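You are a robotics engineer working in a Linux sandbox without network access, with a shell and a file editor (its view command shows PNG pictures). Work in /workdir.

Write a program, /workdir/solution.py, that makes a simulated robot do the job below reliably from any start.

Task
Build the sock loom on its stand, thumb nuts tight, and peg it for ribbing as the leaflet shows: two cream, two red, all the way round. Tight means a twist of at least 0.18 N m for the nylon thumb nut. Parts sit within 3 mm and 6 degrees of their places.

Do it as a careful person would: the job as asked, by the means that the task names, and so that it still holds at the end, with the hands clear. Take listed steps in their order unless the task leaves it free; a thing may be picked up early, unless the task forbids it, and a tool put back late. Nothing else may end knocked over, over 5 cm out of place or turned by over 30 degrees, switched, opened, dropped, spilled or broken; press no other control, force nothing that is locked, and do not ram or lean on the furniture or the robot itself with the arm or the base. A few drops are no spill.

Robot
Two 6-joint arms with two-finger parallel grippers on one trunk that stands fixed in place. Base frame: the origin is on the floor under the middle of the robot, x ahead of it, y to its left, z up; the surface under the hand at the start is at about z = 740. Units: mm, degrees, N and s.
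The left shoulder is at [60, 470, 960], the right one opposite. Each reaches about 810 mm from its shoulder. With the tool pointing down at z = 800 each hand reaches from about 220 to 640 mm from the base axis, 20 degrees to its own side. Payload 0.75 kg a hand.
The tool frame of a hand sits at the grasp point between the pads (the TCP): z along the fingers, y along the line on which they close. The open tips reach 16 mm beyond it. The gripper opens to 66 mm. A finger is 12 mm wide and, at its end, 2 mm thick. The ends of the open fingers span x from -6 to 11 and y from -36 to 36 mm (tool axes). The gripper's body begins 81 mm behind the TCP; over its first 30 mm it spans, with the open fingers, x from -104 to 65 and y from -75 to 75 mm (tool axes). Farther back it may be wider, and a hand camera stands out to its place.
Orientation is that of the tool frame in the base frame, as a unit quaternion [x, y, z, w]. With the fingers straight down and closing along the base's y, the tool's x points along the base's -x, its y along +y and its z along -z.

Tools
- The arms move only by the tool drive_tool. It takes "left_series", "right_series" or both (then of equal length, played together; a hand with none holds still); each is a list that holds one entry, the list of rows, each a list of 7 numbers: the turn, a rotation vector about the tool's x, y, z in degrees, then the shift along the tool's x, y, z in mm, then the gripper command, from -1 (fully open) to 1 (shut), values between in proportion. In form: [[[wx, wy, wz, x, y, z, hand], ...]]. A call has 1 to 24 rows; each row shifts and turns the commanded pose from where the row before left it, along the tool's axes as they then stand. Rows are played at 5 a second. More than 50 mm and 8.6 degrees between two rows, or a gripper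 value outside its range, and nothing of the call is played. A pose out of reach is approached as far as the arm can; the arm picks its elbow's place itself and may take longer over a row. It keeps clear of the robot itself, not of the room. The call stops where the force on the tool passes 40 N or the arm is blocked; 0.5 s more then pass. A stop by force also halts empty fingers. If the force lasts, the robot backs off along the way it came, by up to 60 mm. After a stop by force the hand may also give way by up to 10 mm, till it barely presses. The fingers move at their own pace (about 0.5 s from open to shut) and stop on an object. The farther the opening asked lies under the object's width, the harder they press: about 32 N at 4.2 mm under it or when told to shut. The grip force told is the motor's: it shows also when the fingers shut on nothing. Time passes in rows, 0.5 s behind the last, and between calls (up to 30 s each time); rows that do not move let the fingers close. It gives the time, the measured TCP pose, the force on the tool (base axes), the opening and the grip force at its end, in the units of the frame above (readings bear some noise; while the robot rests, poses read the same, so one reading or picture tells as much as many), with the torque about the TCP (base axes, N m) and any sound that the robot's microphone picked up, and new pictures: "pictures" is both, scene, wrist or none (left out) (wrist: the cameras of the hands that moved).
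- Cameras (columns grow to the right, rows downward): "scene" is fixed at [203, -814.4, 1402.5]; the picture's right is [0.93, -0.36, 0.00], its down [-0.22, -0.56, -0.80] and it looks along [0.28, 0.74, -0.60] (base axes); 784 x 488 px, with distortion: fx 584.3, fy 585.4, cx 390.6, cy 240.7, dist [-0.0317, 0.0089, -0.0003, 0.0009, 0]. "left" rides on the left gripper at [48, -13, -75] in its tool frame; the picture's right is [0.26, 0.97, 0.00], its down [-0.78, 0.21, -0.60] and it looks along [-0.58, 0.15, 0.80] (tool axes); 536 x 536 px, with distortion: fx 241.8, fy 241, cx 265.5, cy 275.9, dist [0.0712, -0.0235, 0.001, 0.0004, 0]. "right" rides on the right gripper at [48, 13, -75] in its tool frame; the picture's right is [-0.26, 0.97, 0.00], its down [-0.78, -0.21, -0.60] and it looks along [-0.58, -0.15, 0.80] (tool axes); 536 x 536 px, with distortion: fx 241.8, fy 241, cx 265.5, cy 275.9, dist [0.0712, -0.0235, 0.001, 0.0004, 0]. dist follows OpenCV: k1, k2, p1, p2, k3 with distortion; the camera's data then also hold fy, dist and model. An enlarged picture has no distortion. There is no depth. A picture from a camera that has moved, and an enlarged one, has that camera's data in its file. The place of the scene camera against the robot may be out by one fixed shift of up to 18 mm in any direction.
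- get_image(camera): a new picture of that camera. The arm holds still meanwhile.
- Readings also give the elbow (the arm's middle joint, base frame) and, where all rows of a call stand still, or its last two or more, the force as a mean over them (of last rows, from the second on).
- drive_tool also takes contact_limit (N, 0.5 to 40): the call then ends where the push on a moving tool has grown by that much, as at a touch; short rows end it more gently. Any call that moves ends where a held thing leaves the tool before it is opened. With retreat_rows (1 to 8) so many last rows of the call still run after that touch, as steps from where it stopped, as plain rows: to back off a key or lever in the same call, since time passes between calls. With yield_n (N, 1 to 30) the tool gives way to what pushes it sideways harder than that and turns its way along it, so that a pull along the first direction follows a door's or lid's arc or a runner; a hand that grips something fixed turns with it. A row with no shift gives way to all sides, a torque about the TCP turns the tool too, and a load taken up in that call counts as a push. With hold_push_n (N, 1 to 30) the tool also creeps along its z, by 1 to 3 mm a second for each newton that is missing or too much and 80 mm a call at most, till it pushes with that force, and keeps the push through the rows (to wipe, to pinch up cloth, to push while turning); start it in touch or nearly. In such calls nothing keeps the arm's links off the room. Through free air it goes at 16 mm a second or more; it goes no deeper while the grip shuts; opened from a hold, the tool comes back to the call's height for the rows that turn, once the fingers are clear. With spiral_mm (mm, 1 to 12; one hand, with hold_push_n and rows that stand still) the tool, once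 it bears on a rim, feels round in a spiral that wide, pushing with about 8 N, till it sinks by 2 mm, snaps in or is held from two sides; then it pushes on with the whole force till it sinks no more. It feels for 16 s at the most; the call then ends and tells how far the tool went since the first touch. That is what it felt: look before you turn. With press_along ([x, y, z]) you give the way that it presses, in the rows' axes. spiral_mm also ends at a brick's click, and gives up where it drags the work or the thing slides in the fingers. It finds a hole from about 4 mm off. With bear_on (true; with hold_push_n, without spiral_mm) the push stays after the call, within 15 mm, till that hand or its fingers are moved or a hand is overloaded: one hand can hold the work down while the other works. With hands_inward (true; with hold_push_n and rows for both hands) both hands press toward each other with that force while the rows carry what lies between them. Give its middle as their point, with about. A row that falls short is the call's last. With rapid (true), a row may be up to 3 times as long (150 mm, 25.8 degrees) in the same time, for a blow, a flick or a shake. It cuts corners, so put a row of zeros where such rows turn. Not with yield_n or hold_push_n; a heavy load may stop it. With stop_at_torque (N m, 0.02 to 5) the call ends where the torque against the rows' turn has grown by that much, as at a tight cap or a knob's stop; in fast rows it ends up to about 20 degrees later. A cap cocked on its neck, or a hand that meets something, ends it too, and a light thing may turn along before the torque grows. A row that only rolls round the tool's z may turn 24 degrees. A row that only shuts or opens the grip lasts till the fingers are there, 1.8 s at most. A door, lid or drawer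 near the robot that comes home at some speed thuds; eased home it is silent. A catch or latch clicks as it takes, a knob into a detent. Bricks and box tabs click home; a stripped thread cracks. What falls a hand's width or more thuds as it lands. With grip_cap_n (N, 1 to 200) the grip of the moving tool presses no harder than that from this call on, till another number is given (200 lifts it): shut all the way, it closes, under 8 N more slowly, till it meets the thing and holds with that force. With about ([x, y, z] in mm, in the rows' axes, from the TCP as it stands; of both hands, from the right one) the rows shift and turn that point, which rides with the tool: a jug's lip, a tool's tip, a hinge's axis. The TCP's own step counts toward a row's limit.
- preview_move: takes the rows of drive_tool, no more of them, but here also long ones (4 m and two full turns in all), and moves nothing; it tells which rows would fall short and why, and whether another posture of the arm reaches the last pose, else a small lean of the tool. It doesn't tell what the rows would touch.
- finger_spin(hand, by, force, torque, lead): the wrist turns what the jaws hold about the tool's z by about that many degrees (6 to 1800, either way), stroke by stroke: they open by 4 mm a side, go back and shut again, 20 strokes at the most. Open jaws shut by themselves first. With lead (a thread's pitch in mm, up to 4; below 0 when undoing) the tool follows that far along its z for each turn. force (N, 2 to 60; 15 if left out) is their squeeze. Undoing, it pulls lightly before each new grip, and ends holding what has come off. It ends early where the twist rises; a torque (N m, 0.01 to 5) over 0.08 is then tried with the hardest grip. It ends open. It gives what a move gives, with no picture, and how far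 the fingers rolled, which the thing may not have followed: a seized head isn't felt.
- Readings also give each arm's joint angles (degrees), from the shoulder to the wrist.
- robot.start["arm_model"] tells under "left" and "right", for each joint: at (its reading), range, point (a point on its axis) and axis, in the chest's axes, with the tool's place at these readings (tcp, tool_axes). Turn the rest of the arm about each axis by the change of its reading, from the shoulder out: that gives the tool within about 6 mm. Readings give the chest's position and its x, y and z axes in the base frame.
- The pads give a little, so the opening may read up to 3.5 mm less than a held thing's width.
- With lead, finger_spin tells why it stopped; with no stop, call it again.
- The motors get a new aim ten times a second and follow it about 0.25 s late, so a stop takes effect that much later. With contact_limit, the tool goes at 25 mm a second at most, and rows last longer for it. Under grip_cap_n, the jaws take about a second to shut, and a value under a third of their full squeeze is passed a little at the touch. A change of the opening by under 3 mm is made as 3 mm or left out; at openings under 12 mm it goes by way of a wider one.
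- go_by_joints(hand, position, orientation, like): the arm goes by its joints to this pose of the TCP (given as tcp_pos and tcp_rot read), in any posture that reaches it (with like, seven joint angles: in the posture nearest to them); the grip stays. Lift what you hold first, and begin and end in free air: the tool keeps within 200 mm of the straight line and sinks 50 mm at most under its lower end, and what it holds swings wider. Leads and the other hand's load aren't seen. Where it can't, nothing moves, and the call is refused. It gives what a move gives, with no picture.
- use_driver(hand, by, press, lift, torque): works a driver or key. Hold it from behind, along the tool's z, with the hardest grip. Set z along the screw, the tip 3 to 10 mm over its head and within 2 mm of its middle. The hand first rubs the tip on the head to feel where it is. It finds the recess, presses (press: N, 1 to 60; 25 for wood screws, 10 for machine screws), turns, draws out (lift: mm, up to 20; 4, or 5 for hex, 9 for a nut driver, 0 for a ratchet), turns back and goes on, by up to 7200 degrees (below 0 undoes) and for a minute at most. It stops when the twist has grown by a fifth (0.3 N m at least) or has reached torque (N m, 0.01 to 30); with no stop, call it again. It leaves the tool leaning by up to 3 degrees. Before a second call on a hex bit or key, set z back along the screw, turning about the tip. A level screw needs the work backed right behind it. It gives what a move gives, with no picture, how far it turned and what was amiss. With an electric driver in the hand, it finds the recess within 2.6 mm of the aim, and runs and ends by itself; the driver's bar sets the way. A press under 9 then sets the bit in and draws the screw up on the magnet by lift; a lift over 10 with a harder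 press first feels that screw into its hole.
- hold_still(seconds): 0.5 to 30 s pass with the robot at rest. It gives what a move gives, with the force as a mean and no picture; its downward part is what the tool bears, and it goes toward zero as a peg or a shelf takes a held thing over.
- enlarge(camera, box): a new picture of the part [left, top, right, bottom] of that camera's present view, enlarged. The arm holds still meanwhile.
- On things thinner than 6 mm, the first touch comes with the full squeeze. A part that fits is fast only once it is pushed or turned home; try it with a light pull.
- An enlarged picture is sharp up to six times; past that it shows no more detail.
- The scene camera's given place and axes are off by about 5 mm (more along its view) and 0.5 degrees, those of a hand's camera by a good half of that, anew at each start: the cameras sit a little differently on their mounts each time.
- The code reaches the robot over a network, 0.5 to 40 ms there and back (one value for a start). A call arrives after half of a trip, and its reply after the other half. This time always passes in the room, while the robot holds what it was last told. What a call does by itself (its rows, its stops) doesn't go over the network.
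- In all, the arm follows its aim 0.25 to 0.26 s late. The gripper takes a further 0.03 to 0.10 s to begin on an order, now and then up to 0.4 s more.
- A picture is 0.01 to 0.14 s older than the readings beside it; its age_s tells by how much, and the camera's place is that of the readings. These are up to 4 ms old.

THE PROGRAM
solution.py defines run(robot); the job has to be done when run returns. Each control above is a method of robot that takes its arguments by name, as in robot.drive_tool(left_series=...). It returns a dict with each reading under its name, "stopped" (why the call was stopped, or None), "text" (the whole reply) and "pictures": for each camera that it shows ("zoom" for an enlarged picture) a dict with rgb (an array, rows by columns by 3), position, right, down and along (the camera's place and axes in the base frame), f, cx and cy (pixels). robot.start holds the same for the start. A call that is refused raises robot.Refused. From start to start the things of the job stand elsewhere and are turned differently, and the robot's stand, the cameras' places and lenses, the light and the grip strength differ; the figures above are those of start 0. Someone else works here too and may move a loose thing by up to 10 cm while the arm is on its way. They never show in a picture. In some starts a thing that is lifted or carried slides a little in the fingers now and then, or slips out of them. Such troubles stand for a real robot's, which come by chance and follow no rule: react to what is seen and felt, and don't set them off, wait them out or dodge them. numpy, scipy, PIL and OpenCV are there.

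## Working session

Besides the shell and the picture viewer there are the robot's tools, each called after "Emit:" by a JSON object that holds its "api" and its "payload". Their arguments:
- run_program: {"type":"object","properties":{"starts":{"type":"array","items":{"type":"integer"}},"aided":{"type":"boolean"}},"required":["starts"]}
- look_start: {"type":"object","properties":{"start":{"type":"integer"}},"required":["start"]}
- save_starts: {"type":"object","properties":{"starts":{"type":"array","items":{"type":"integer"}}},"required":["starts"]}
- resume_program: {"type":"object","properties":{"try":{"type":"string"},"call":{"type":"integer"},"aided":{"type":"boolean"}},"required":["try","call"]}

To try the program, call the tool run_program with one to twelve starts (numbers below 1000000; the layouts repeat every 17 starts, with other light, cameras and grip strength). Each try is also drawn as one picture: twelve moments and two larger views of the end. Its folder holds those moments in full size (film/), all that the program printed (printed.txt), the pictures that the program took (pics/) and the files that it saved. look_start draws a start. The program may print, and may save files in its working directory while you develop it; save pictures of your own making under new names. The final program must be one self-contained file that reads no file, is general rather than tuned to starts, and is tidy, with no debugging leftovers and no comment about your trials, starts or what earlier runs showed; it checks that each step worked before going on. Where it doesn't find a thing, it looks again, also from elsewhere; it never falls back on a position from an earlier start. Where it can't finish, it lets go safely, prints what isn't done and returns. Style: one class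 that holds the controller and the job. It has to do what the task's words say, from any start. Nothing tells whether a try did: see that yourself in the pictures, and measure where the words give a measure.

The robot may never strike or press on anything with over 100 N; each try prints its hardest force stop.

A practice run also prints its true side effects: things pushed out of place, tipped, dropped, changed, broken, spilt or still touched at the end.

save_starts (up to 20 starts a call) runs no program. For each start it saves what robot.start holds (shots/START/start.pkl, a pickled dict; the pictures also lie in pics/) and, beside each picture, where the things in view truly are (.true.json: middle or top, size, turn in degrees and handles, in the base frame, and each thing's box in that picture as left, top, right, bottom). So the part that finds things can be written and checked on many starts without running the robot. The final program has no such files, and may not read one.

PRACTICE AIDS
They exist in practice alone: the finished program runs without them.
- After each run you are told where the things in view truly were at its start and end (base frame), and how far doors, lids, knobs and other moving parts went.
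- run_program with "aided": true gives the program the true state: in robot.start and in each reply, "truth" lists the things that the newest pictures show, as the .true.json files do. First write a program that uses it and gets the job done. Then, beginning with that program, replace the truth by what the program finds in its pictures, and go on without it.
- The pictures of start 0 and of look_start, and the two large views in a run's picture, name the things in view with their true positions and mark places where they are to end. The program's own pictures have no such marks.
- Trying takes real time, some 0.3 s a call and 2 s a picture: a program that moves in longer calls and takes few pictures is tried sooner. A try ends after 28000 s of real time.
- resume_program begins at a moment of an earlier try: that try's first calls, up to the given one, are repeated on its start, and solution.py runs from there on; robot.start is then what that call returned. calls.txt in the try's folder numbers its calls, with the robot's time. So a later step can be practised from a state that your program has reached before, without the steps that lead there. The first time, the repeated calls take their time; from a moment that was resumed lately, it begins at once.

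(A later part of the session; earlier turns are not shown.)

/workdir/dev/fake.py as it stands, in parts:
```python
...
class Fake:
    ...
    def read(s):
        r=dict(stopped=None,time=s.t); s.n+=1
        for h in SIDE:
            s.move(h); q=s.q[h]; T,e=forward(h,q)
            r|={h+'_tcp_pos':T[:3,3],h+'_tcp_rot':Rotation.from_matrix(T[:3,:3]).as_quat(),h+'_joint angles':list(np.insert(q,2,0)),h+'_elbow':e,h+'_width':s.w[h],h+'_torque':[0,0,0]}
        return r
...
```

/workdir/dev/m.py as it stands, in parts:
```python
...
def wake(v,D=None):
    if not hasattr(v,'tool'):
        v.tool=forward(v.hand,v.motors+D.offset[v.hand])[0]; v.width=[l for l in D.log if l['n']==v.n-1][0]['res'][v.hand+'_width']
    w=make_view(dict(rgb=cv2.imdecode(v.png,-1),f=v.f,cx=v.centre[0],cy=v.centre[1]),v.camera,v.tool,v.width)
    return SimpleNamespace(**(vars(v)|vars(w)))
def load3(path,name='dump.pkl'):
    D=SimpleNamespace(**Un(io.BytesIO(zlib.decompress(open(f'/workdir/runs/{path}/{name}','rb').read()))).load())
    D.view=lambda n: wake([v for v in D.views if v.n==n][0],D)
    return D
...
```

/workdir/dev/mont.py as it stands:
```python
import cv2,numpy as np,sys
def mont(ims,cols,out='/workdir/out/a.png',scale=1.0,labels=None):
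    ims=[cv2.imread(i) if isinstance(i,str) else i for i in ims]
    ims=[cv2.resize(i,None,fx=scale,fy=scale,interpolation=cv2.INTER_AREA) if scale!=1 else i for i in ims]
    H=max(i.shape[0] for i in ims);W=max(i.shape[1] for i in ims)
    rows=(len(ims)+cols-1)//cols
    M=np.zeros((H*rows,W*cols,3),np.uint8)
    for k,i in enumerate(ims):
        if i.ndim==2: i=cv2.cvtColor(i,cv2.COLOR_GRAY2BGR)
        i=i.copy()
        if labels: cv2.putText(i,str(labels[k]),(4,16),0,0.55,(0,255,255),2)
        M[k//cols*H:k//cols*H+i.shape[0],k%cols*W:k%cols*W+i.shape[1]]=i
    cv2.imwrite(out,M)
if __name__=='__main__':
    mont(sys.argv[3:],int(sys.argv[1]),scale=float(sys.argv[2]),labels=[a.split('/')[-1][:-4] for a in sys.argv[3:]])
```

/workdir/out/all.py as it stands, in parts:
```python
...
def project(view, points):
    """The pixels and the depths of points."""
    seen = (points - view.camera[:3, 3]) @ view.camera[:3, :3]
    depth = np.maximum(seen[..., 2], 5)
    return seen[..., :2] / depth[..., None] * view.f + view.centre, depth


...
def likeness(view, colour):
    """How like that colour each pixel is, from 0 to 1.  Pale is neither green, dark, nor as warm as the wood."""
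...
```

```bash
cd /workdir; cat src/z_dev.py; cat dev/m.py; cat dev/sum.py; cat dev/g6.py
```

```text
import pickle, time, base64, zlib, traceback, io
np.set_printoptions(precision=2,suppress=True,linewidth=170)
class Spy:
    def __init__(s,robot,n=0): s._r=robot; s.start=robot.start; s.Refused=robot.Refused; s.log=[]; s.n=n
    def __getattr__(s,name):
        f=getattr(s._r,name)
        def g(**k):
            t=time.time()
            try: r=f(**k)
            finally: s.n+=1; e=SPENT.setdefault(name,[0,0]); e[0]+=1; e[1]+=time.time()-t
            s.log.append(dict(n=s.n,name=name,res={a:b for a,b in r.items() if a not in('pictures','text')}))
            more=[l for l in r.get('text','').split('\n') if any(w in l.lower() for w in('sound','thud','click','crack','heard'))]
            if more: say(s.n,'SOUND',more)
            return r
        return g
SPENT={}
LOG=open('log.txt','w')
def say(*a): print(*a,file=LOG,flush=True)
SHAPES={s.name:s for s in (STAND,BAR,RAIL,HOLDER,PEG,NUT)}
class Pk(pickle.Pickler):
    def persistent_id(s,o): return o.name if any(o is v for v in SHAPES.values()) else None
class Un(pickle.Unpickler):
    def persistent_load(s,n): return SHAPES[n]
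def pdump(o):
    f=io.BytesIO(); Pk(f).dump(o); return f.getvalue()
def pload(b): return Un(io.BytesIO(b)).load()
FITS=[]
_best_fit=best_fit
def best_fit(shape,starts,views,doubt,others=(),slack=0.001,toll=0.0):
    r=_best_fit(shape,starts,views,doubt,others,slack,toll); ch=change_between(starts[0],r.pose); held=views[0].free is views[0].between
    say(f'    fit {"held " if held else ""}{shape.name} v{views[0].n}{"+"*(len(views)>1)} {r.share:.2f}/{r.count}',np.round(ch,1))
    T=views[0].toolpose if held else np.eye(4)
    if len(views)==1: FITS.append((views[0].n,shape,T@starts[0],T@r.pose,[make_part(o.shape,o.pose) for o in others],doubt,held or None))
    return r
_Trouble=Trouble
class Trouble(_Trouble):
    seen=[]
    def __init__(s,m):
        s.seen.append(m)
        if s.seen.count(m)>4 or len(s.seen)>10: say('TROUBLE',m,'< too often'); raise RuntimeError('too often')
        super().__init__(m); say('TROUBLE',m,'<',' < '.join(f.name for f in traceback.extract_stack()[-2:-9:-1]))
def pp(p): return f'{p.shape.name[:4]}{"R" if p.colour=="red" else ""}({p.pose[0,3]:.0f},{p.pose[1,3]:.0f},{p.pose[2,3]:.0f})'+(f'L{lean(p.pose):.0f}' if lean(p.pose)>5 else '')
class Dev(LoomBuilder):
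    def __init__(s,robot,state=None,n=0):
        if state is None: super().__init__(Spy(robot))
        else:
            super().__init__(SimpleNamespace(Refused=robot.Refused,start=dict(robot.start,pictures={h:dict(position=[0,0,0],right=[1,0,0],down=[0,1,0],along=[0,0,1],f=1,cx=1,cy=1) for h in SIDE})))
            st=pload(zlib.decompress(base64.b85decode(state))); vars(s).update(st)
            s.robot=Spy(robot,st.get('ncall',n)); s.readings=robot.start
        s.views=[]; s.trace=[]; s.quiet=False
    def look(s,hand,box):
        v=super().look(hand,box); v.truth=s.robot.log[-1]['res'].get('truth'); v.n=s.robot.n; v.toolpose=s.tool(hand)
        s.views.append(SimpleNamespace(**{k:a for k,a in vars(v).items() if k not in('tone','likeness','rgb','free','between')},tool=s.tool(hand),width=s.readings[hand+'_width'],
            png=cv2.imencode('.jpg',v.rgb,[cv2.IMWRITE_JPEG_QUALITY,96,cv2.IMWRITE_JPEG_SAMPLING_FACTOR,cv2.IMWRITE_JPEG_SAMPLING_FACTOR_444])[1])); return v
    def play(s,hand,path,**o):
        try: super().play(hand,path,**o)
        except _Trouble as e: say('STOP',s.robot.n,s.readings.get('text','')[-300:].replace('\n',' | ')); raise
        r=s.readings; s.trace.append((s.robot.n,hand,s.aimed(hand),s.joints(hand),r[hand+'_wrist_force'],r[hand+'_torque'],s.sag[hand]))
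    def slide(s,h,pose,*a,**k):
        super().slide(h,pose,*a,**k)
        if not s.quiet: s.tell(h,'slide',pose)
    def anchor(s,h):
        a=s.aim[h]; super().anchor(h); say('  anchor',s.robot.n,h,np.round(s.joints(h)-s.aimed(h),1),s.readings['stopped'])
    def take_aim(s,h,seat):
        n=s.robot.n; super().take_aim(h,seat); say('    aimed',s.robot.n-n)
    def tell(s,h,tag,target=None):
        r=s.readings
        say(f'  {s.robot.n} {tag} z={s.tool(h)[2,3]:.1f} F',np.round(r[h+'_wrist_force']),'w',r[h+'_width'],'' if target is None else np.round(change_between(target,s.tool(h)),1))
    def choose(s,seats):
        m=super().choose(seats)
        say(f'MOVE n={s.robot.n} t={s.readings["time"]:.0f}',pp(m.part),'->','seat' if m.seat.in_loom else 'rest',m.seat.pose[:3,3].round(),m.hand,round(m.cost,1),'tilt',round(180-lean(m.part.pose@m.take)),round(180-lean(m.seat.pose@m.leave)),'grip',m.take[:3,3].round()); return m
    def off_seat(s,h,seat):
        r=super().off_seat(h,seat); say('    off',np.round(r,1)); return r
    def measure_held(s,h,v):
        p=s.held.pose; super().measure_held(h,v); say('    held',len(s.held.views),np.round(change_between(p,s.held.pose),1))
    def swing(s,h,pose,hold,a,b,learn=0.0):
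        t=super().swing(h,pose,hold,a,b,learn)
        if s.quiet and b>a: s.tw.append(round(t*100))
        elif s.quiet: say(f'  {s.robot.n} stroke z={pose[2,3]-s.nutz:.1f}',*s.tw); s.tw=[]
        return t
    def tighten(s,seat):
        say(f'TIGHTEN n={s.robot.n} t={s.readings["time"]:.0f}',seat.pose[:3,3].round()); s.quiet=True; s.tw=[]; s.nutz=seat.pose[2,3]
        try: super().tighten(seat)
        finally: s.quiet=False; say('  LAST',s.busy,*s.tw)
    def confirm(s,h,seat):
        super().confirm(h,seat); say('  CONFIRM',seat.filled)
    def adjust(s,parts):
        super().adjust(parts); say('ADJUST',len(s.sightings),s.offset,pp(s.stand))
    def take_stock(s,views):
        t=time.time(); super().take_stock(views)
        say(f'STOCK n={s.robot.n} t={s.readings["time"]:.0f} cpu={time.time()-t:.0f}',' '.join(''.join('T' if x.tight else 'x' if x.filled else '.' for x in st) for st in s.steps),pp(s.stand),round(heading(s.stand.pose),1),s.holder and pp(s.holder),len(s.loose),*map(pp,s.loose))
    def work(s):
        s.checkpoint(); return super().work()
    def state(s): return {k:a for k,a in vars(s).items() if k not in('robot','views','trace','readings','mishaps')}|dict(ncall=s.robot.n)
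    def checkpoint(s):
        open(f'ck{s.robot.n}.pkl','wb').write(zlib.compress(pdump(s.state())))
    def dump(s,name='dump.pkl'):
        s.held=None
        open(name,'wb').write(zlib.compress(pdump(s.state()|dict(log=s.robot.log,views=s.views,trace=s.trace,fits=FITS,readings={k:v for k,v in s.readings.items() if k!='pictures'})),1))
def run(robot):
    b=Dev(robot,globals().get('STATE')); t=time.time()
    try: b.build()
    except Exception: say('CRASH',traceback.format_exc()); print('CRASH')
    finally: say(f'END n={b.robot.n} t={b.readings["time"]:.0f} real={time.time()-t:.0f} cpu={time.process_time():.0f}',{k:np.round(v).tolist() for k,v in SPENT.items()},b.undone()); b.dump()
import sys,glob,pickle,json,time; sys.path.insert(0,'/workdir/dev')
open('/workdir/out/all.py','w').write(''.join(open(_f).read() for _f in sorted(glob.glob('/workdir/src/[a-y]_*.py')))); exec(compile(open('/workdir/out/all.py').read(),'/workdir/out/all.py','exec'))
from mont import mont
np.set_printoptions(precision=2,suppress=True,linewidth=170)
def overlay(view,items,others=(),sc=1,im=None):
    if im is None: im=cv2.resize(view.rgb[:,:,::-1],None,fx=sc,fy=sc,interpolation=cv2.INTER_CUBIC)
    for shape,pose,*col in items:
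        for p in visible_edges(view,shape,pose,others)[1]:
            cv2.circle(im,tuple(int(a) for a in np.round(((p+.5)*sc-.5)*8)),6,col[0] if col else (0,255,255),-1,cv2.LINE_AA,3)
    return im
def undist(p):
    K=np.array([[p['f'],0,p['cx']],[0,p['fy'],p['cy']],[0,0,1]]); N=K.copy(); N[1,1]=p['f']
    return dict(p,rgb=cv2.undistort(p['rgb'],K,np.array(p['dist'],float),None,N))
def load(path):
    D=SimpleNamespace(**pickle.load(open(f'/workdir/runs/{path}/dump.pkl','rb')))
    for v in D.views: v.outlines_only=False; v.likeness={}; v.tone=cv2.GaussianBlur(v.rgb.astype(np.float32)+25,(0,0),0.8)
    return D
def alltruth(D):
    out={}
    for l in D.log:
        for t in l['res'].get('truth') or []: out[(t['name'],tuple(t['centre']))]=t
    return list(out.values())
def load2(s):
    D=load(f'009_start{s}')
    for v in D.views: v.camera=forward(v.hand,v.motors+D.offset[v.hand])[0]@D.mount[v.hand]
    T=alltruth(D); A=[];B=[]
    for t in T:
        if t['name'] in('loom rail','loom cross bar'):
            p=min(D.parts[2:],key=lambda p:np.linalg.norm(p.pose[:2,3]-t['centre'][:2])); A.append(t['centre'][:2]);B.append(p.pose[:2,3])
    M=cv2.estimateAffinePartial2D(np.array(A,'f4'),np.array(B,'f4'),method=cv2.LMEDS)[0]
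    for t in T: t['xy']=M@np.r_[t['centre'][:2],1]
    D.T=T; D.V=D.views[D.nsurvey:]
    for h in SIDE:
        M=np.vstack([sample(tint(v.rgb),px)[0][sample(v.free,px,0)[0]>0] for v in D.views[:D.nsurvey] if v.hand==h for px in [project(v,carried(D.stand.pose,frame(112,-130,130,0)[:,:3]))[0][None]]])
        for v in D.views:
            if v.hand==h: v.mat_tint=np.median(M,0)
    for p,sh in zip(D.parts,(STAND,HOLDER,RAIL,RAIL,BAR,BAR)): p.shape=sh; p.colour=None
    return D
import io,zlib
SHAPES={s.name:s for s in (STAND,BAR,RAIL,HOLDER,PEG,NUT)}
class Pk(pickle.Pickler):
    def persistent_id(s,o): return o.name if any(o is v for v in SHAPES.values()) else None
class Un(pickle.Unpickler):
    def persistent_load(s,n): return SHAPES[n]
def wake(v,D=None):
    if not hasattr(v,'tool'):
        v.tool=forward(v.hand,v.motors+D.offset[v.hand])[0]; v.width=[l for l in D.log if l['n']==v.n-1][0]['res'][v.hand+'_width']
    w=make_view(dict(rgb=cv2.imdecode(v.png,-1),f=v.f,cx=v.centre[0],cy=v.centre[1]),v.camera,v.tool,v.width)
    return SimpleNamespace(**(vars(v)|vars(w)))
def load3(path,name='dump.pkl'):
    D=SimpleNamespace(**Un(io.BytesIO(zlib.decompress(open(f'/workdir/runs/{path}/{name}','rb').read()))).load())
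    D.view=lambda n: wake([v for v in D.views if v.n==n][0],D)
    return D
def showfits(D,ns,cols=3,scale=.6):
    ims=[]
    for n in ns:
        v=D.view(n); im=v.rgb[:,:,::-1].copy()
        for f in D.fits:
            if f[0]==n: overlay(v if f[6] is None else altered(v,free=v.between),[(f[1],f[3],(0,255,255) if f[6] is None else (255,128,0))],f[4],im=im)
        ims.append(im)
    mont(ims,cols,scale=scale,labels=ns)
def builder(path):
    b=LoomBuilder.__new__(LoomBuilder); vars(b).update(Un(io.BytesIO(zlib.decompress(open('/workdir/runs/'+path,'rb').read()))).load()); return b
import sys,re
for run in sys.argv[1:]:
    print('==',run); cur=None
    def flush():
        if cur: print(cur[0],'|',' '.join(cur[1]))
    for l in open(f'/workdir/runs/{run}/log.txt'):
        l=l.rstrip()
        if l.startswith(('MOVE','TIGHTEN')):
            flush(); l=re.sub(r'\s+',' ',l); l=re.sub(r' grip .*','',l).replace('MOVE ','').replace('. ',' ').replace('.]',']').replace('tilt ','/'); cur=[l,[]]
        elif l.startswith(('STOCK','END','CRASH','ADJUST')):
            flush(); cur=None
            if not l.startswith('ADJUST'): print(' '.join(l.split()[:11]))
        elif cur is None:
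            if l.startswith('TROUBLE'): print(l[:100])
        elif l.startswith('    off'): cur[1].append('o'+l.split()[-1].strip(']['))
        elif l.startswith('    fit loom'): cur[1].append('L'+l.split()[3].lstrip('0'))
        elif 'CONFIRM' in l: cur[1].append('OK' if 'True' in l else 'NO')
        elif l.startswith('TROUBLE'): cur[1].append('!!'+l[8:].split('<')[0][:50]+'<'+l.split('<')[1])
        elif 'LAST' in l: cur[1].append(' '.join(l.split()[-4:]))
        elif 'SOUND' in l: cur[1].append(l[-60:])
    flush()
exec(open('/workdir/dev/fake.py').read())
locate=lambda part,*a,**k: SimpleNamespace(pose=part.pose,share=.9,count=300)
best_fit=lambda shape,starts,*a,**k: SimpleNamespace(pose=starts[0],share=.9,count=300)
fit=lambda shape,start,*a,**k: SimpleNamespace(pose=start,share=.9,count=300)
colour_share=lambda *a: RED
recognise=lambda part,*a: (part.pose,.9)
for run in sys.argv[1:]:
    b=faked(run+'/ck86.pkl'); t=time.time()
    def tighten(seat): seat.tight=True
    b.tighten=tighten
    ta,tk,ap=b.take_aim,b.take,b.approach
    def take_aim(h,seat):
        n=b.robot.n; ta(h,seat); print(seat.shape.name[:3]+('' if seat.in_loom else '*')+str(b.robot.n-n),end=' ')
    def take(m): b.robot.grab=m.part.shape.width-1; tk(m)
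    def approach(m):
        global RED; RED=m.part.colour=='red'; return ap(m)
    b.take_aim,b.take,b.approach=take_aim,take,approach
    try:
        while b.work(): pass
    except Trouble as e: print('TROUBLE',e); b.back_off()
    print(run,b.undone(),b.robot.n,round(b.robot.t),round(time.time()-t))
```

```bash
cd /workdir; sed -n 585,740p runs/028_start79/log.txt | cut -c1-260
```

```text
  1153 slide z=848.6 F [ 6.  8. -0.] w 11.4 [ 0.8  1.2  1.1 -0.1  0.1 -0.1]
  1154 slide z=844.9 F [ 9. 14. -2.] w 11.4 [-0.4  0.4 -2.6 -0.2  0.3 -0.1]
  1155 slide z=845.4 F [10. 15. -3.] w 11.4 [-1.2 -0.  -2.1 -0.2  0.2 -0. ]
  1156 slide z=836.2 F [0. 1. 3.] w 11.4 [-0.8  0.4  1.7  0.2  0.1 -0.1]
    off [1.1 6.7]
  1157 slide z=832.6 F [ 6.  6. 10.] w 10.8 [ 0.1  1.5  7.1  0.6 -0.2 -0.1]
    off [2.1 3. ]
  1158 slide z=832.5 F [ 3.  6. 14.] w 10.8 [ 0.2  2.  12.   0.9 -0.5 -0.1]
    off [2.9 2.9]
  1159 slide z=832.1 F [-7. -9. 16.] w 10.8 [ 1.4  3.5 18.6  1.4 -0.9  0.3]
    off [5.2 2.5]
  1162 slide z=891.0 F [ 1.  2. -4.] w 21.9 [-1.6 -1.1 -0.8 -0.2  0.4  0.4]
    fit loom v1164 0.67/416 [-0.3  0.1  2.8 -0.2 -0.8 -0.1]
    fit peg v1164 0.94/84 [-0.7 -0.2  2.  -0.1  0.   0. ]
  CONFIRM True
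TROUBLE no peg is to be seen < choose < choose < work < work < build < run < <module>
  1166 slide z=950.4 F [-10. -15.  -3.] w 66.0 [-0.3 -0.1  1.   0.2  0.   0.2]
  anchor 1167 right [-0.   1.4 -0.5 -0.   0.9 -0. ] None
    fit loom v1170+ 0.66/8679 [ 0.2 -0.6  1.5  0.1 -0.7  0. ]
    fit cross bar v1170+ 0.96/1190 [-0.5  0.   1.3  0.1 -0.1 -0.1]
    fit cross bar v1170+ 0.94/929 [-0.9 -0.4  1.4 -0.3  0.   0. ]
    fit rail v1170+ 0.94/1468 [-0.5 -0.3  0.6  0.1 -0.9  0. ]
    fit rail v1170+ 0.93/1278 [-0.5 -0.4  0.4 -0.  -0.7  0. ]
    fit thumb nut v1170+ 0.93/620 [-0.3 -0.2  1.6  0.4 -1.2 -0. ]
    fit thumb nut v1170+ 0.98/626 [-0.4 -0.3  1.4 -1.  -1.7 -0. ]
    fit thumb nut v1170+ 0.89/448 [-0.2 -0.1  1.7  0.2 -1.3  0. ]
    fit thumb nut v1170+ 0.93/469 [-0.3 -0.2  1.  -0.1 -1.4 -0. ]
    fit peg v1170+ 0.80/430 [-0.6 -0.2  1.7 -0.  -0.1 -0. ]
    fit peg v1170+ 0.82/378 [-1.2 -0.9  1.4  0.1 -0.1  0. ]
    fit peg v1170+ 0.72/345 [-0.9 -0.5  1.6  0.1 -0.1  0. ]
    fit peg v1170+ 0.28/118 [-0.2 -0.2  5.2 -1.   1.   0. ]
    fit peg v1170+ 0.70/331 [ 0.   0.2  0.3  0.7 -0.9 -0. ]
    fit peg v1170+ 0.71/440 [-1.  -0.6  1.2 -0.7  0.5 -0. ]
    fit peg v1170+ 0.35/170 [ 0.5 -0.   2.9 -0.1 -1.9  0. ]
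    fit peg v1170+ 0.26/126 [ 0.1 -0.1 10.8 -0.3  0.9  0. ]
    fit peg v1170+ 0.31/142 [-0.1  0.  10.5 -0.6  0.6 -0. ]
    fit peg v1170+ 0.24/80 [ 0.3  0.  -1.2  0.4  0.7  0. ]
    fit peg v1170+ 0.29/129 [-0.3 -0.1 10.3  0.6 -0.3  0. ]
    fit peg v1170+ 0.27/120 [ 0.1 -0.7  7.7 -0.5 -0.8 -0. ]
STOCK n=1217 t=1894 cpu=47 xx xx TTTT xxx.xx ...... stan(428,-26,748) -0.4 peg (411,-302,749) 6 pegR(368,-467,748) pegR(469,-399,748) pegR(590,-376,748) pegR(598,-331,748) pegR(398,-174,748) pegR(365,-259,754)L88
TROUBLE no peg is to be seen < choose < choose < work < work < build < run < <module>
  1219 slide z=1064.8 F [ -6. -10.  -5.] w 66.0 [-0.2 -0.1 -2.4 -0.3  0.2  0.1]
  anchor 1220 right [0.  1.3 0.4 0.1 0.2 0. ] None
    fit loom v1223+ 0.66/6596 [ 0.3 -0.2  0.1 -0.  -0.8 -0.1]
    fit cross bar v1223+ 0.89/777 [-0.5 -0.1  1.2  0.  -0.1 -0.2]
    fit cross bar v1223+ 0.83/562 [-0.8 -0.1  1.4 -0.2  0.1  0.1]
    fit rail v1223+ 0.89/1218 [-0.8 -0.3  0.5  0.  -0.6  0. ]
    fit rail v1223+ 0.83/777 [-0.4 -0.4  0.3 -0.2 -1.9  0.1]
    fit thumb nut v1223+ 0.90/298 [-0.3 -0.   0.8  0.1 -0.9 -0. ]
    fit thumb nut v1223+ 0.96/328 [-0.4 -0.2  0.9 -0.4 -1.3  0. ]
    fit thumb nut v1223+ 0.86/205 [-0.3  0.   1.6  0.3 -0.6 -0. ]
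    fit thumb nut v1223+ 0.93/224 [-0.5 -0.2  1.6  0.  -1.4 -0. ]
    fit peg v1223+ 0.72/219 [-0.5  0.   1.4  0.2 -0.1  0. ]
    fit peg v1223+ 0.74/282 [-1.1 -0.7  1.   0.2 -0.  -0. ]
    fit peg v1223+ 0.69/134 [-0.9 -0.3  1.7  0.4 -0.   0. ]
    fit peg v1223+ 0.28/47 [ 0.5  0.1  2.7 -0.5  0.2  0. ]
    fit peg v1223+ 0.77/290 [-0.1  0.2  1.   0.8 -1.1 -0. ]
    fit peg v1223+ 0.71/196 [-1.  -0.4  1.4 -0.5  0.4  0. ]
    fit peg v1223+ 0.37/141 [-0.2  0.   3.4  0.1  0.6 -0. ]
    fit peg v1223+ 0.28/113 [ 0.  -0.   3.3 -0.9 -0.8 -0. ]
    fit peg v1223+ 0.34/61 [ 0.5  0.   3.8 -0.7  0.3 -0. ]
    fit peg v1223+ 0.27/57 [ 0.4 -0.1  2.8 -0.2  0.3 -0. ]
    fit peg v1223+ 0.31/122 [-0.3  0.5  8.3 -0.2  1.1 -0. ]
    fit peg v1223+ 0.33/92 [-0.2 -0.3  5.7  1.2 -1.   0. ]
STOCK n=1270 t=1975 cpu=37 xx xx TTTT xxx.xx ...... stan(429,-26,748) -0.5 peg (411,-303,749) 6 pegR(367,-468,748) pegR(468,-399,748) pegR(590,-375,748) pegR(598,-330,748) pegR(365,-260,754)L88 pegR(399,-175,748)
TROUBLE no peg is to be seen < choose < choose < work < work < build < run < <module>
  1272 slide z=1063.9 F [-4. -6. -3.] w 66.0 [ 0.1 -0.3 -2.7 -0.4  0.2  0.1]
  anchor 1273 right [ 0.   1.3  0.4  0.   0.3 -0. ] None
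    fit loom v1276+ 0.68/3713 [ 0.3  0.4  0.1  0.2 -0.8  0. ]
    fit cross bar v1276+ 0.88/354 [-0.3 -0.9  0.8 -1.  -0.5  0. ]
    fit cross bar v1276+ 0.86/313 [-0.7 -0.1  0.9  0.4 -0.1  0.1]
    fit rail v1276+ 0.94/577 [-0.7 -0.5  0.3  0.1 -0.5 -0. ]
    fit rail v1276+ 0.93/702 [-0.4 -0.8  0.2 -0.1 -0.8  0. ]
    fit thumb nut v1276+ 0.89/116 [-0.1 -0.3  1.  -0.5 -1.2 -0. ]
    fit thumb nut v1276+ 0.95/143 [-0.3 -0.   0.5  0.8 -1.4  0. ]
    fit thumb nut v1276+ 0.80/130 [-0.3 -0.   2.  -1.5  0.1  0. ]
    fit thumb nut v1276+ 0.89/165 [-0.5 -0.3  0.8  1.  -0.8 -0. ]
    fit peg v1276+ 0.73/123 [-0.1 -0.1  1.2  0.2 -0.1  0. ]
    fit peg v1276+ 0.61/128 [-0.2 -0.4  1.   0.3 -0.3  0. ]
    fit peg v1276+ 0.68/122 [-0.6 -0.5  0.9  0.7 -0.2  0. ]
    fit peg v1276+ 0.24/37 [ 0.2  0.2 -1.3 -0.8  0.2 -0. ]
    fit peg v1276+ 0.75/72 [-0.1  0.1  1.3  1.1 -0.9 -0. ]
    fit peg v1276+ 0.75/72 [-0.5 -0.2  1.  -0.3  0.4  0. ]
    fit peg v1276+ 0.28/52 [-0.2 -0.3  4.2  0.3 -0.6 -0. ]
    fit peg v1276+ 0.32/69 [-0.1 -0.2  3.5  0.3  0.9 -0. ]
    fit peg v1276+ 0.29/33 [-0.1  0.3 10.6 -2.5  0.3  0. ]
    fit peg v1276+ 0.25/46 [-0.  -0.1  4.1 -0.9  0.6  0. ]
    fit peg v1276+ 0.26/26 [-0.2 -0.2  7.9  1.3 -0.2 -0. ]
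    fit peg v1276+ 0.24/22 [ 0.1 -0.   5.8 -0.7 -0.5 -0. ]
STOCK n=1323 t=2056 cpu=78 xx xx TTTT xxx.xx ...... stan(429,-25,748) -0.5 peg (411,-303,749) 7 pegR(597,-330,748) pegR(589,-375,748) pegR(367,-467,748) pegR(469,-398,748) pegR(365,-260,754)L88 pegR(399,-174,748) peg(651,-160,739)
MOVE n=1323 t=2056 peg(651,-160,739) -> seat [394.  11. 782.] right 13.8 tilt 30 30 grip [-1. -1. 57.]
    fit peg v1325 0.35/38 [ 1.6  0.8 -0.1  0.9 -0.3 -0. ]
    fit peg v1325 0.50/56 [ 1.3  5.3  1.3 10.8 -2.9  0.4]
  1326 slide z=846.3 F [15.  7. -3.] w 66.0 [-0.7  0.1 -4.3 -0.3  0.4  0.3]
    fit peg v1327 0.34/36 [-1.1  0.3 -2.9 -1.1 -0.4 -0. ]
    fit peg v1327 0.46/52 [-1.8  3.2  7.9 12.7 -5.8  0.8]
  1328 slide z=846.0 F [14.  8. -4.] w 66.0 [-0.3 -2.5 -1.9 -0.2 -0.  -0.2]
TROUBLE the peg is not where it was < approach < work < work < build < run < <module> < _run_code
  1330 slide z=906.3 F [ 2.  1. -5.] w 66.0 [ 0.1  0.5  0.1 -0.  -0.2  0.2]
  anchor 1331 right [-0.1  1.2  0.5  0.2  0.1 -0.1] None
    fit loom v1334+ 0.67/8732 [-0.3 -0.2 -0.5  0.1 -0.8  0. ]
    fit cross bar v1334+ 0.96/1213 [-0.7  0.2  1.4  0.1 -0.1 -0.1]
    fit cross bar v1334+ 0.94/905 [-1.  -0.3  1.3 -0.2 -0.1  0. ]
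    fit rail v1334+ 0.94/1468 [-0.7 -0.3  0.6  0.1 -0.9  0. ]
    fit rail v1334+ 0.94/1273 [-0.7 -0.4  0.6  0.1 -0.8  0.1]
    fit thumb nut v1334+ 0.94/609 [-0.5  0.   1.5  0.8 -1.3 -0. ]
    fit thumb nut v1334+ 0.97/606 [-0.4 -0.3  0.9 -0.6 -1.7  0. ]
    fit thumb nut v1334+ 0.88/443 [-0.3  0.2  1.6  0.4 -1.4  0. ]
    fit thumb nut v1334+ 0.94/484 [-0.5 -0.2  1.1 -0.3 -1.6 -0. ]
    fit peg v1334+ 0.81/428 [-0.6 -0.1  1.4 -0.1 -0.1 -0. ]
    fit peg v1334+ 0.81/367 [-1.3 -0.8  1.2  0.1 -0.2  0. ]
    fit peg v1334+ 0.70/339 [-1.  -0.4  1.3  0.1 -0.1 -0. ]
    fit peg v1334+ 0.26/106 [-0.  -0.   5.5 -1.   0.7  0. ]
    fit peg v1334+ 0.72/337 [ 0.   0.1  0.1  0.8 -1.1  0. ]
    fit peg v1334+ 0.70/421 [-1.1 -0.6  0.7 -0.6  0.6  0. ]
    fit peg v1334+ 0.37/184 [-0.5  0.1 11.3 -0.7  0.6 -0. ]
    fit peg v1334+ 0.27/127 [ 0.   0.2  4.2  0.6 -1.4  0. ]
    fit peg v1334+ 0.29/131 [-0.2  0.1  5.5 -0.8  0.9 -0. ]
    fit peg v1334+ 0.23/93 [ 0.  -0.1  5.5  1.   0.5 -0. ]
    fit peg v1334+ 0.29/146 [ 0.4  0.1  4.  -0.1 -0.4  0. ]
    fit peg v1334+ 0.28/139 [-0.1 -0.6  8.5 -0.5 -1.9 -0. ]
STOCK n=1381 t=2148 cpu=53 xx xx TTTT xxx.xx ...... stan(429,-26,748) -0.4 peg (411,-302,749) 6 pegR(368,-468,739) pegR(469,-399,748) pegR(598,-331,748) pegR(590,-376,748) pegR(398,-174,748) pegR(365,-260,754)L88
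TROUBLE no peg is to be seen < choose < choose < work < work < build < run < <module>
  1383 slide z=1064.6 F [-5. -9. -4.] w 66.0 [ 0.2 -0.3 -1.9 -0.2 -0.  -0.2]
  anchor 1384 right [ 0.   1.4  0.4 -0.1  0.4  0. ] None
    fit loom v1387+ 0.65/6652 [-0.1  0.2  0.3  0.1 -0.9 -0. ]
    fit cross bar v1387+ 0.89/784 [-0.6 -0.1  1.3  0.1 -0.  -0.2]
    fit cross bar v1387+ 0.84/568 [-0.9 -0.1  1.6 -0.1  0.1  0.1]
    fit rail v1387+ 0.90/1234 [-0.8 -0.3  0.5  0.2 -0.5  0. ]
    fit rail v1387+ 0.79/747 [-0.3 -0.5  0.4 -0.2 -1.7  0. ]
    fit thumb nut v1387+ 0.91/302 [-0.4 -0.2  1.1  0.1 -1.3  0. ]
    fit thumb nut v1387+ 0.95/359 [-0.4 -0.2  0.9 -0.4 -1.5  0. ]
    fit thumb nut v1387+ 0.84/200 [-0.3 -0.1  1.7  0.4 -0.6 -0. ]
    fit thumb nut v1387+ 0.93/224 [-0.4 -0.1  1.4 -0.1 -1.3  0. ]
    fit peg v1387+ 0.69/211 [-0.6  0.1  1.3  0.2 -0.1  0. ]
    fit peg v1387+ 0.74/285 [-1.3 -0.8  1.2  0.1 -0.   0. ]
    fit peg v1387+ 0.67/130 [-0.9 -0.3  1.5  0.5  0.   0. ]
    fit peg v1387+ 0.29/49 [-0.1  0.   8.4 -0.4 -0.1  0. ]
    fit peg v1387+ 0.77/297 [-0.2  0.4  1.   0.9 -1.   0. ]
    fit peg v1387+ 0.67/186 [-0.8 -0.4  1.3 -0.5  0.3 -0. ]
    fit peg v1387+ 0.35/136 [-0.3 -0.1  3.5 -0.5  0.6 -0. ]
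    fit peg v1387+ 0.28/110 [-0.   0.2 10.5  0.4  0.3  0. ]
    fit peg v1387+ 0.30/54 [ 0.2  0.1  3.1 -0.7  0.3 -0. ]
    fit peg v1387+ 0.29/59 [ 0.1  0.1 10.5  0.6 -0.  -0. ]
    fit peg v1387+ 0.30/117 [ 0.  -0.7  4.8 -1.2 -0.1  0. ]
    fit peg v1387+ 0.32/92 [-0.2  0.  10.1  0.3 -0.1 -0. ]
STOCK n=1434 t=2228 cpu=53 xx xx TTTT xxx.xx ...... stan(428,-25,748) -0.5 peg (411,-302,749) 6 pegR(367,-467,748) pegR(468,-399,748) pegR(589,-375,748) pegR(597,-330,748) pegR(399,-175,748) pegR(365,-260,754)L88
TROUBLE no peg is to be seen < too often
CRASH Traceback (most recent call last):
  File "solution.py", line 1748, in run
    try: b.build()
         ~~~~~~~^^
  File "solution.py", line 1625, in build
    while moves < MOST_MOVES and self.work():
                                 ~~~~~~~~~^^
  File "solution.py", line 1739, in work
```

```bash
cd /workdir; grep -n "STOCK\|TROUBLE" runs/028_start79/log.txt runs/028_start72/log.txt | cut -c1-520; cat runs/028_start79/printed.txt | tail -30 | cut -c1-300; ls runs/028_start79
```

```text
runs/028_start79/log.txt:8:STOCK n=86 t=104 cpu=1132 .. .. .... ...... ...... stan(431,-27,748) 0.2 peg (411,-303,749) 18 rail(512,-302,749) rail(583,-196,749) cros(561,211,749) cros(425,239,750) pegR(368,-467,748) pegR(469,-398,748) pegR(590,-376,748) pegR(598,-330,748) pegR(365,-260,754)L88 pegR(398,-175,748) peg(361,-433,748) peg(364,-389,748) peg(435,-454,748) peg(472,-214,748) thum(454,327,748) thum(409,330,748) thum(562,368,748) thum(619,369,748)
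runs/028_start79/log.txt:236:TROUBLE the thumb nut is not where it was < approach < work < work < build < run < <module> < _run_code
runs/028_start79/log.txt:254:STOCK n=469 t=698 cpu=43 xx xx T... ...... ...... stan(430,-27,749) 0.2 peg (411,-302,749) 14 pegR(597,-330,748) pegR(589,-375,748) pegR(468,-398,748) pegR(365,-260,754)L88 pegR(368,-466,748) pegR(398,-174,748) peg(472,-214,748) peg(364,-389,748) peg(361,-432,748) peg(458,-308,748) peg(435,-453,748) thum(410,330,748) thum(591,288,748) thum(618,369,748)
runs/028_start79/log.txt:600:TROUBLE no peg is to be seen < choose < choose < work < work < build < run < <module>
runs/028_start79/log.txt:624:STOCK n=1217 t=1894 cpu=47 xx xx TTTT xxx.xx ...... stan(428,-26,748) -0.4 peg (411,-302,749) 6 pegR(368,-467,748) pegR(469,-399,748) pegR(590,-376,748) pegR(598,-331,748) pegR(398,-174,748) pegR(365,-259,754)L88
runs/028_start79/log.txt:625:TROUBLE no peg is to be seen < choose < choose < work < work < build < run < <module>
runs/028_start79/log.txt:649:STOCK n=1270 t=1975 cpu=37 xx xx TTTT xxx.xx ...... stan(429,-26,748) -0.5 peg (411,-303,749) 6 pegR(367,-468,748) pegR(468,-399,748) pegR(590,-375,748) pegR(598,-330,748) pegR(365,-260,754)L88 pegR(399,-175,748)
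runs/028_start79/log.txt:650:TROUBLE no peg is to be seen < choose < choose < work < work < build < run < <module>
runs/028_start79/log.txt:674:STOCK n=1323 t=2056 cpu=78 xx xx TTTT xxx.xx ...... stan(429,-25,748) -0.5 peg (411,-303,749) 7 pegR(597,-330,748) pegR(589,-375,748) pegR(367,-467,748) pegR(469,-398,748) pegR(365,-260,754)L88 pegR(399,-174,748) peg(651,-160,739)
runs/028_start79/log.txt:682:TROUBLE the peg is not where it was < approach < work < work < build < run < <module> < _run_code
runs/028_start79/log.txt:706:STOCK n=1381 t=2148 cpu=53 xx xx TTTT xxx.xx ...... stan(429,-26,748) -0.4 peg (411,-302,749) 6 pegR(368,-468,739) pegR(469,-399,748) pegR(598,-331,748) pegR(590,-376,748) pegR(398,-174,748) pegR(365,-260,754)L88
runs/028_start79/log.txt:707:TROUBLE no peg is to be seen < choose < choose < work < work < build < run < <module>
runs/028_start79/log.txt:731:STOCK n=1434 t=2228 cpu=53 xx xx TTTT xxx.xx ...... stan(428,-25,748) -0.5 peg (411,-302,749) 6 pegR(367,-467,748) pegR(468,-399,748) pegR(589,-375,748) pegR(597,-330,748) pegR(399,-175,748) pegR(365,-260,754)L88
runs/028_start79/log.txt:732:TROUBLE no peg is to be seen < too often
runs/028_start79/log.txt:751:    if s.seen.count(m)>4 or len(s.seen)>10: say('TROUBLE',m,'< too often'); raise RuntimeError('too often')
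runs/028_start72/log.txt:8:STOCK n=88 t=108 cpu=95 .. .. .... ...... ...... stan(436,68,749) -0.5 peg (414,-207,749) 20 rail(574,-208,748) rail(514,-208,748) cros(373,242,750) cros(553,233,750) pegR(433,-343,749) pegR(409,-380,749) pegR(482,-352,749) pegR(478,-316,749) pegR(466,-134,749) pegR(368,-139,749) peg(374,-360,749) peg(617,-232,749) peg(374,-94,754)L88 peg(609,-124,749) peg(476,-260,749) peg(474,-185,749) thum(332,424,749) thum(405,444,749) thum(592,483,749) thum(604,408,749)
runs/028_start72/log.txt:158:TROUBLE the fingers missed the thumb nut < take < work < work < build < run < <module> < _run_code
runs/028_start72/log.txt:170:STOCK n=281 t=424 cpu=44 xx xx .... ...... ...... stan(437,68,749) -0.3 peg (414,-207,749) 15 pegR(368,-139,749) pegR(409,-380,749) pegR(466,-134,749) pegR(482,-351,749) pegR(433,-343,749) pegR(478,-315,749) peg(374,-361,749) peg(616,-231,749) peg(608,-123,749) peg(474,-184,749) peg(477,-260,749) thum(405,444,749) thum(318,479,749) thum(603,408,749) thum(592,483,749)
runs/028_start72/log.txt:599:TROUBLE no peg is to be seen < choose < choose < work < work < build < run < <module>
runs/028_start72/log.txt:623:STOCK n=1265 t=1980 cpu=43 xx xx TTTT xxx.xx ...... stan(433,65,749) -2.0 peg (414,-206,749) 7 pegR(434,-344,749) pegR(409,-380,749) pegR(482,-352,749) pegR(466,-135,749) pegR(479,-316,749) pegR(368,-139,749) peg(374,-93,754)L88
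runs/028_start72/log.txt:900:STOCK n=1534 t=2430 cpu=41 xx xx TTTT xxxxxx xxxxxx stan(433,64,748) -2.0 peg (414,-206,749) 0
Trouble: the thumb nut is not where it was
Trouble: no peg is to be seen
Trouble: no peg is to be seen
Trouble: no peg is to be seen
Trouble: the peg is not where it was
Trouble: no peg is to be seen
CRASH
calls.txt
ck1042.pkl
ck1070.pkl
ck1093.pkl
ck1120.pkl
ck113.pkl
ck1140.pkl
ck1164.pkl
ck1217.pkl
ck1270.pkl
ck131.pkl
ck1323.pkl
ck1381.pkl
ck1434.pkl
ck158.pkl
ck182.pkl
ck204.pkl
ck236.pkl
ck411.pkl
ck469.pkl
ck484.pkl
ck508.pkl
ck673.pkl
ck697.pkl
ck853.pkl
ck86.pkl
ck882.pkl
dump.pkl
film
film.png
log.txt
pics
printed.txt
solution.py
```

```bash
cd /workdir; cat > dev/n1.py <<'E'
exec(open('/workdir/dev/m.py').read())
D=load3('028_start79')
P=np.array([[365,-340,755.]])
ims=[];L=[]
for v in D.views:
    if 1166<v.n<1325 or v.n<90:
        w=wake(v,D)
        px,d=project(w,P)
        x,y=px[0]
        if 20<x<w.rgb.shape[1]-20 and 20<y<w.rgb.shape[0]-20 and w.free[int(y),int(x)] and v.n>40:
            r=int(45*w.f/d[0])
            M=np.array([[150/r,0,150-x*150/r],[0,150/r,150-y*150/r]])
            a=cv2.warpAffine(w.rgb[:,:,::-1],M,(300,300),flags=cv2.INTER_CUBIC)
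            b=cv2.warpAffine(np.uint8(255*likeness(w,'pale')),M,(300,300))
            ims+=[a,np.dstack([b]*3)];L+=[v.n,v.n]
print(len(ims))
mont(ims[:36],6,scale=.8,labels=L[:36])
E
python3 dev/n1.py
```

```text
28
```

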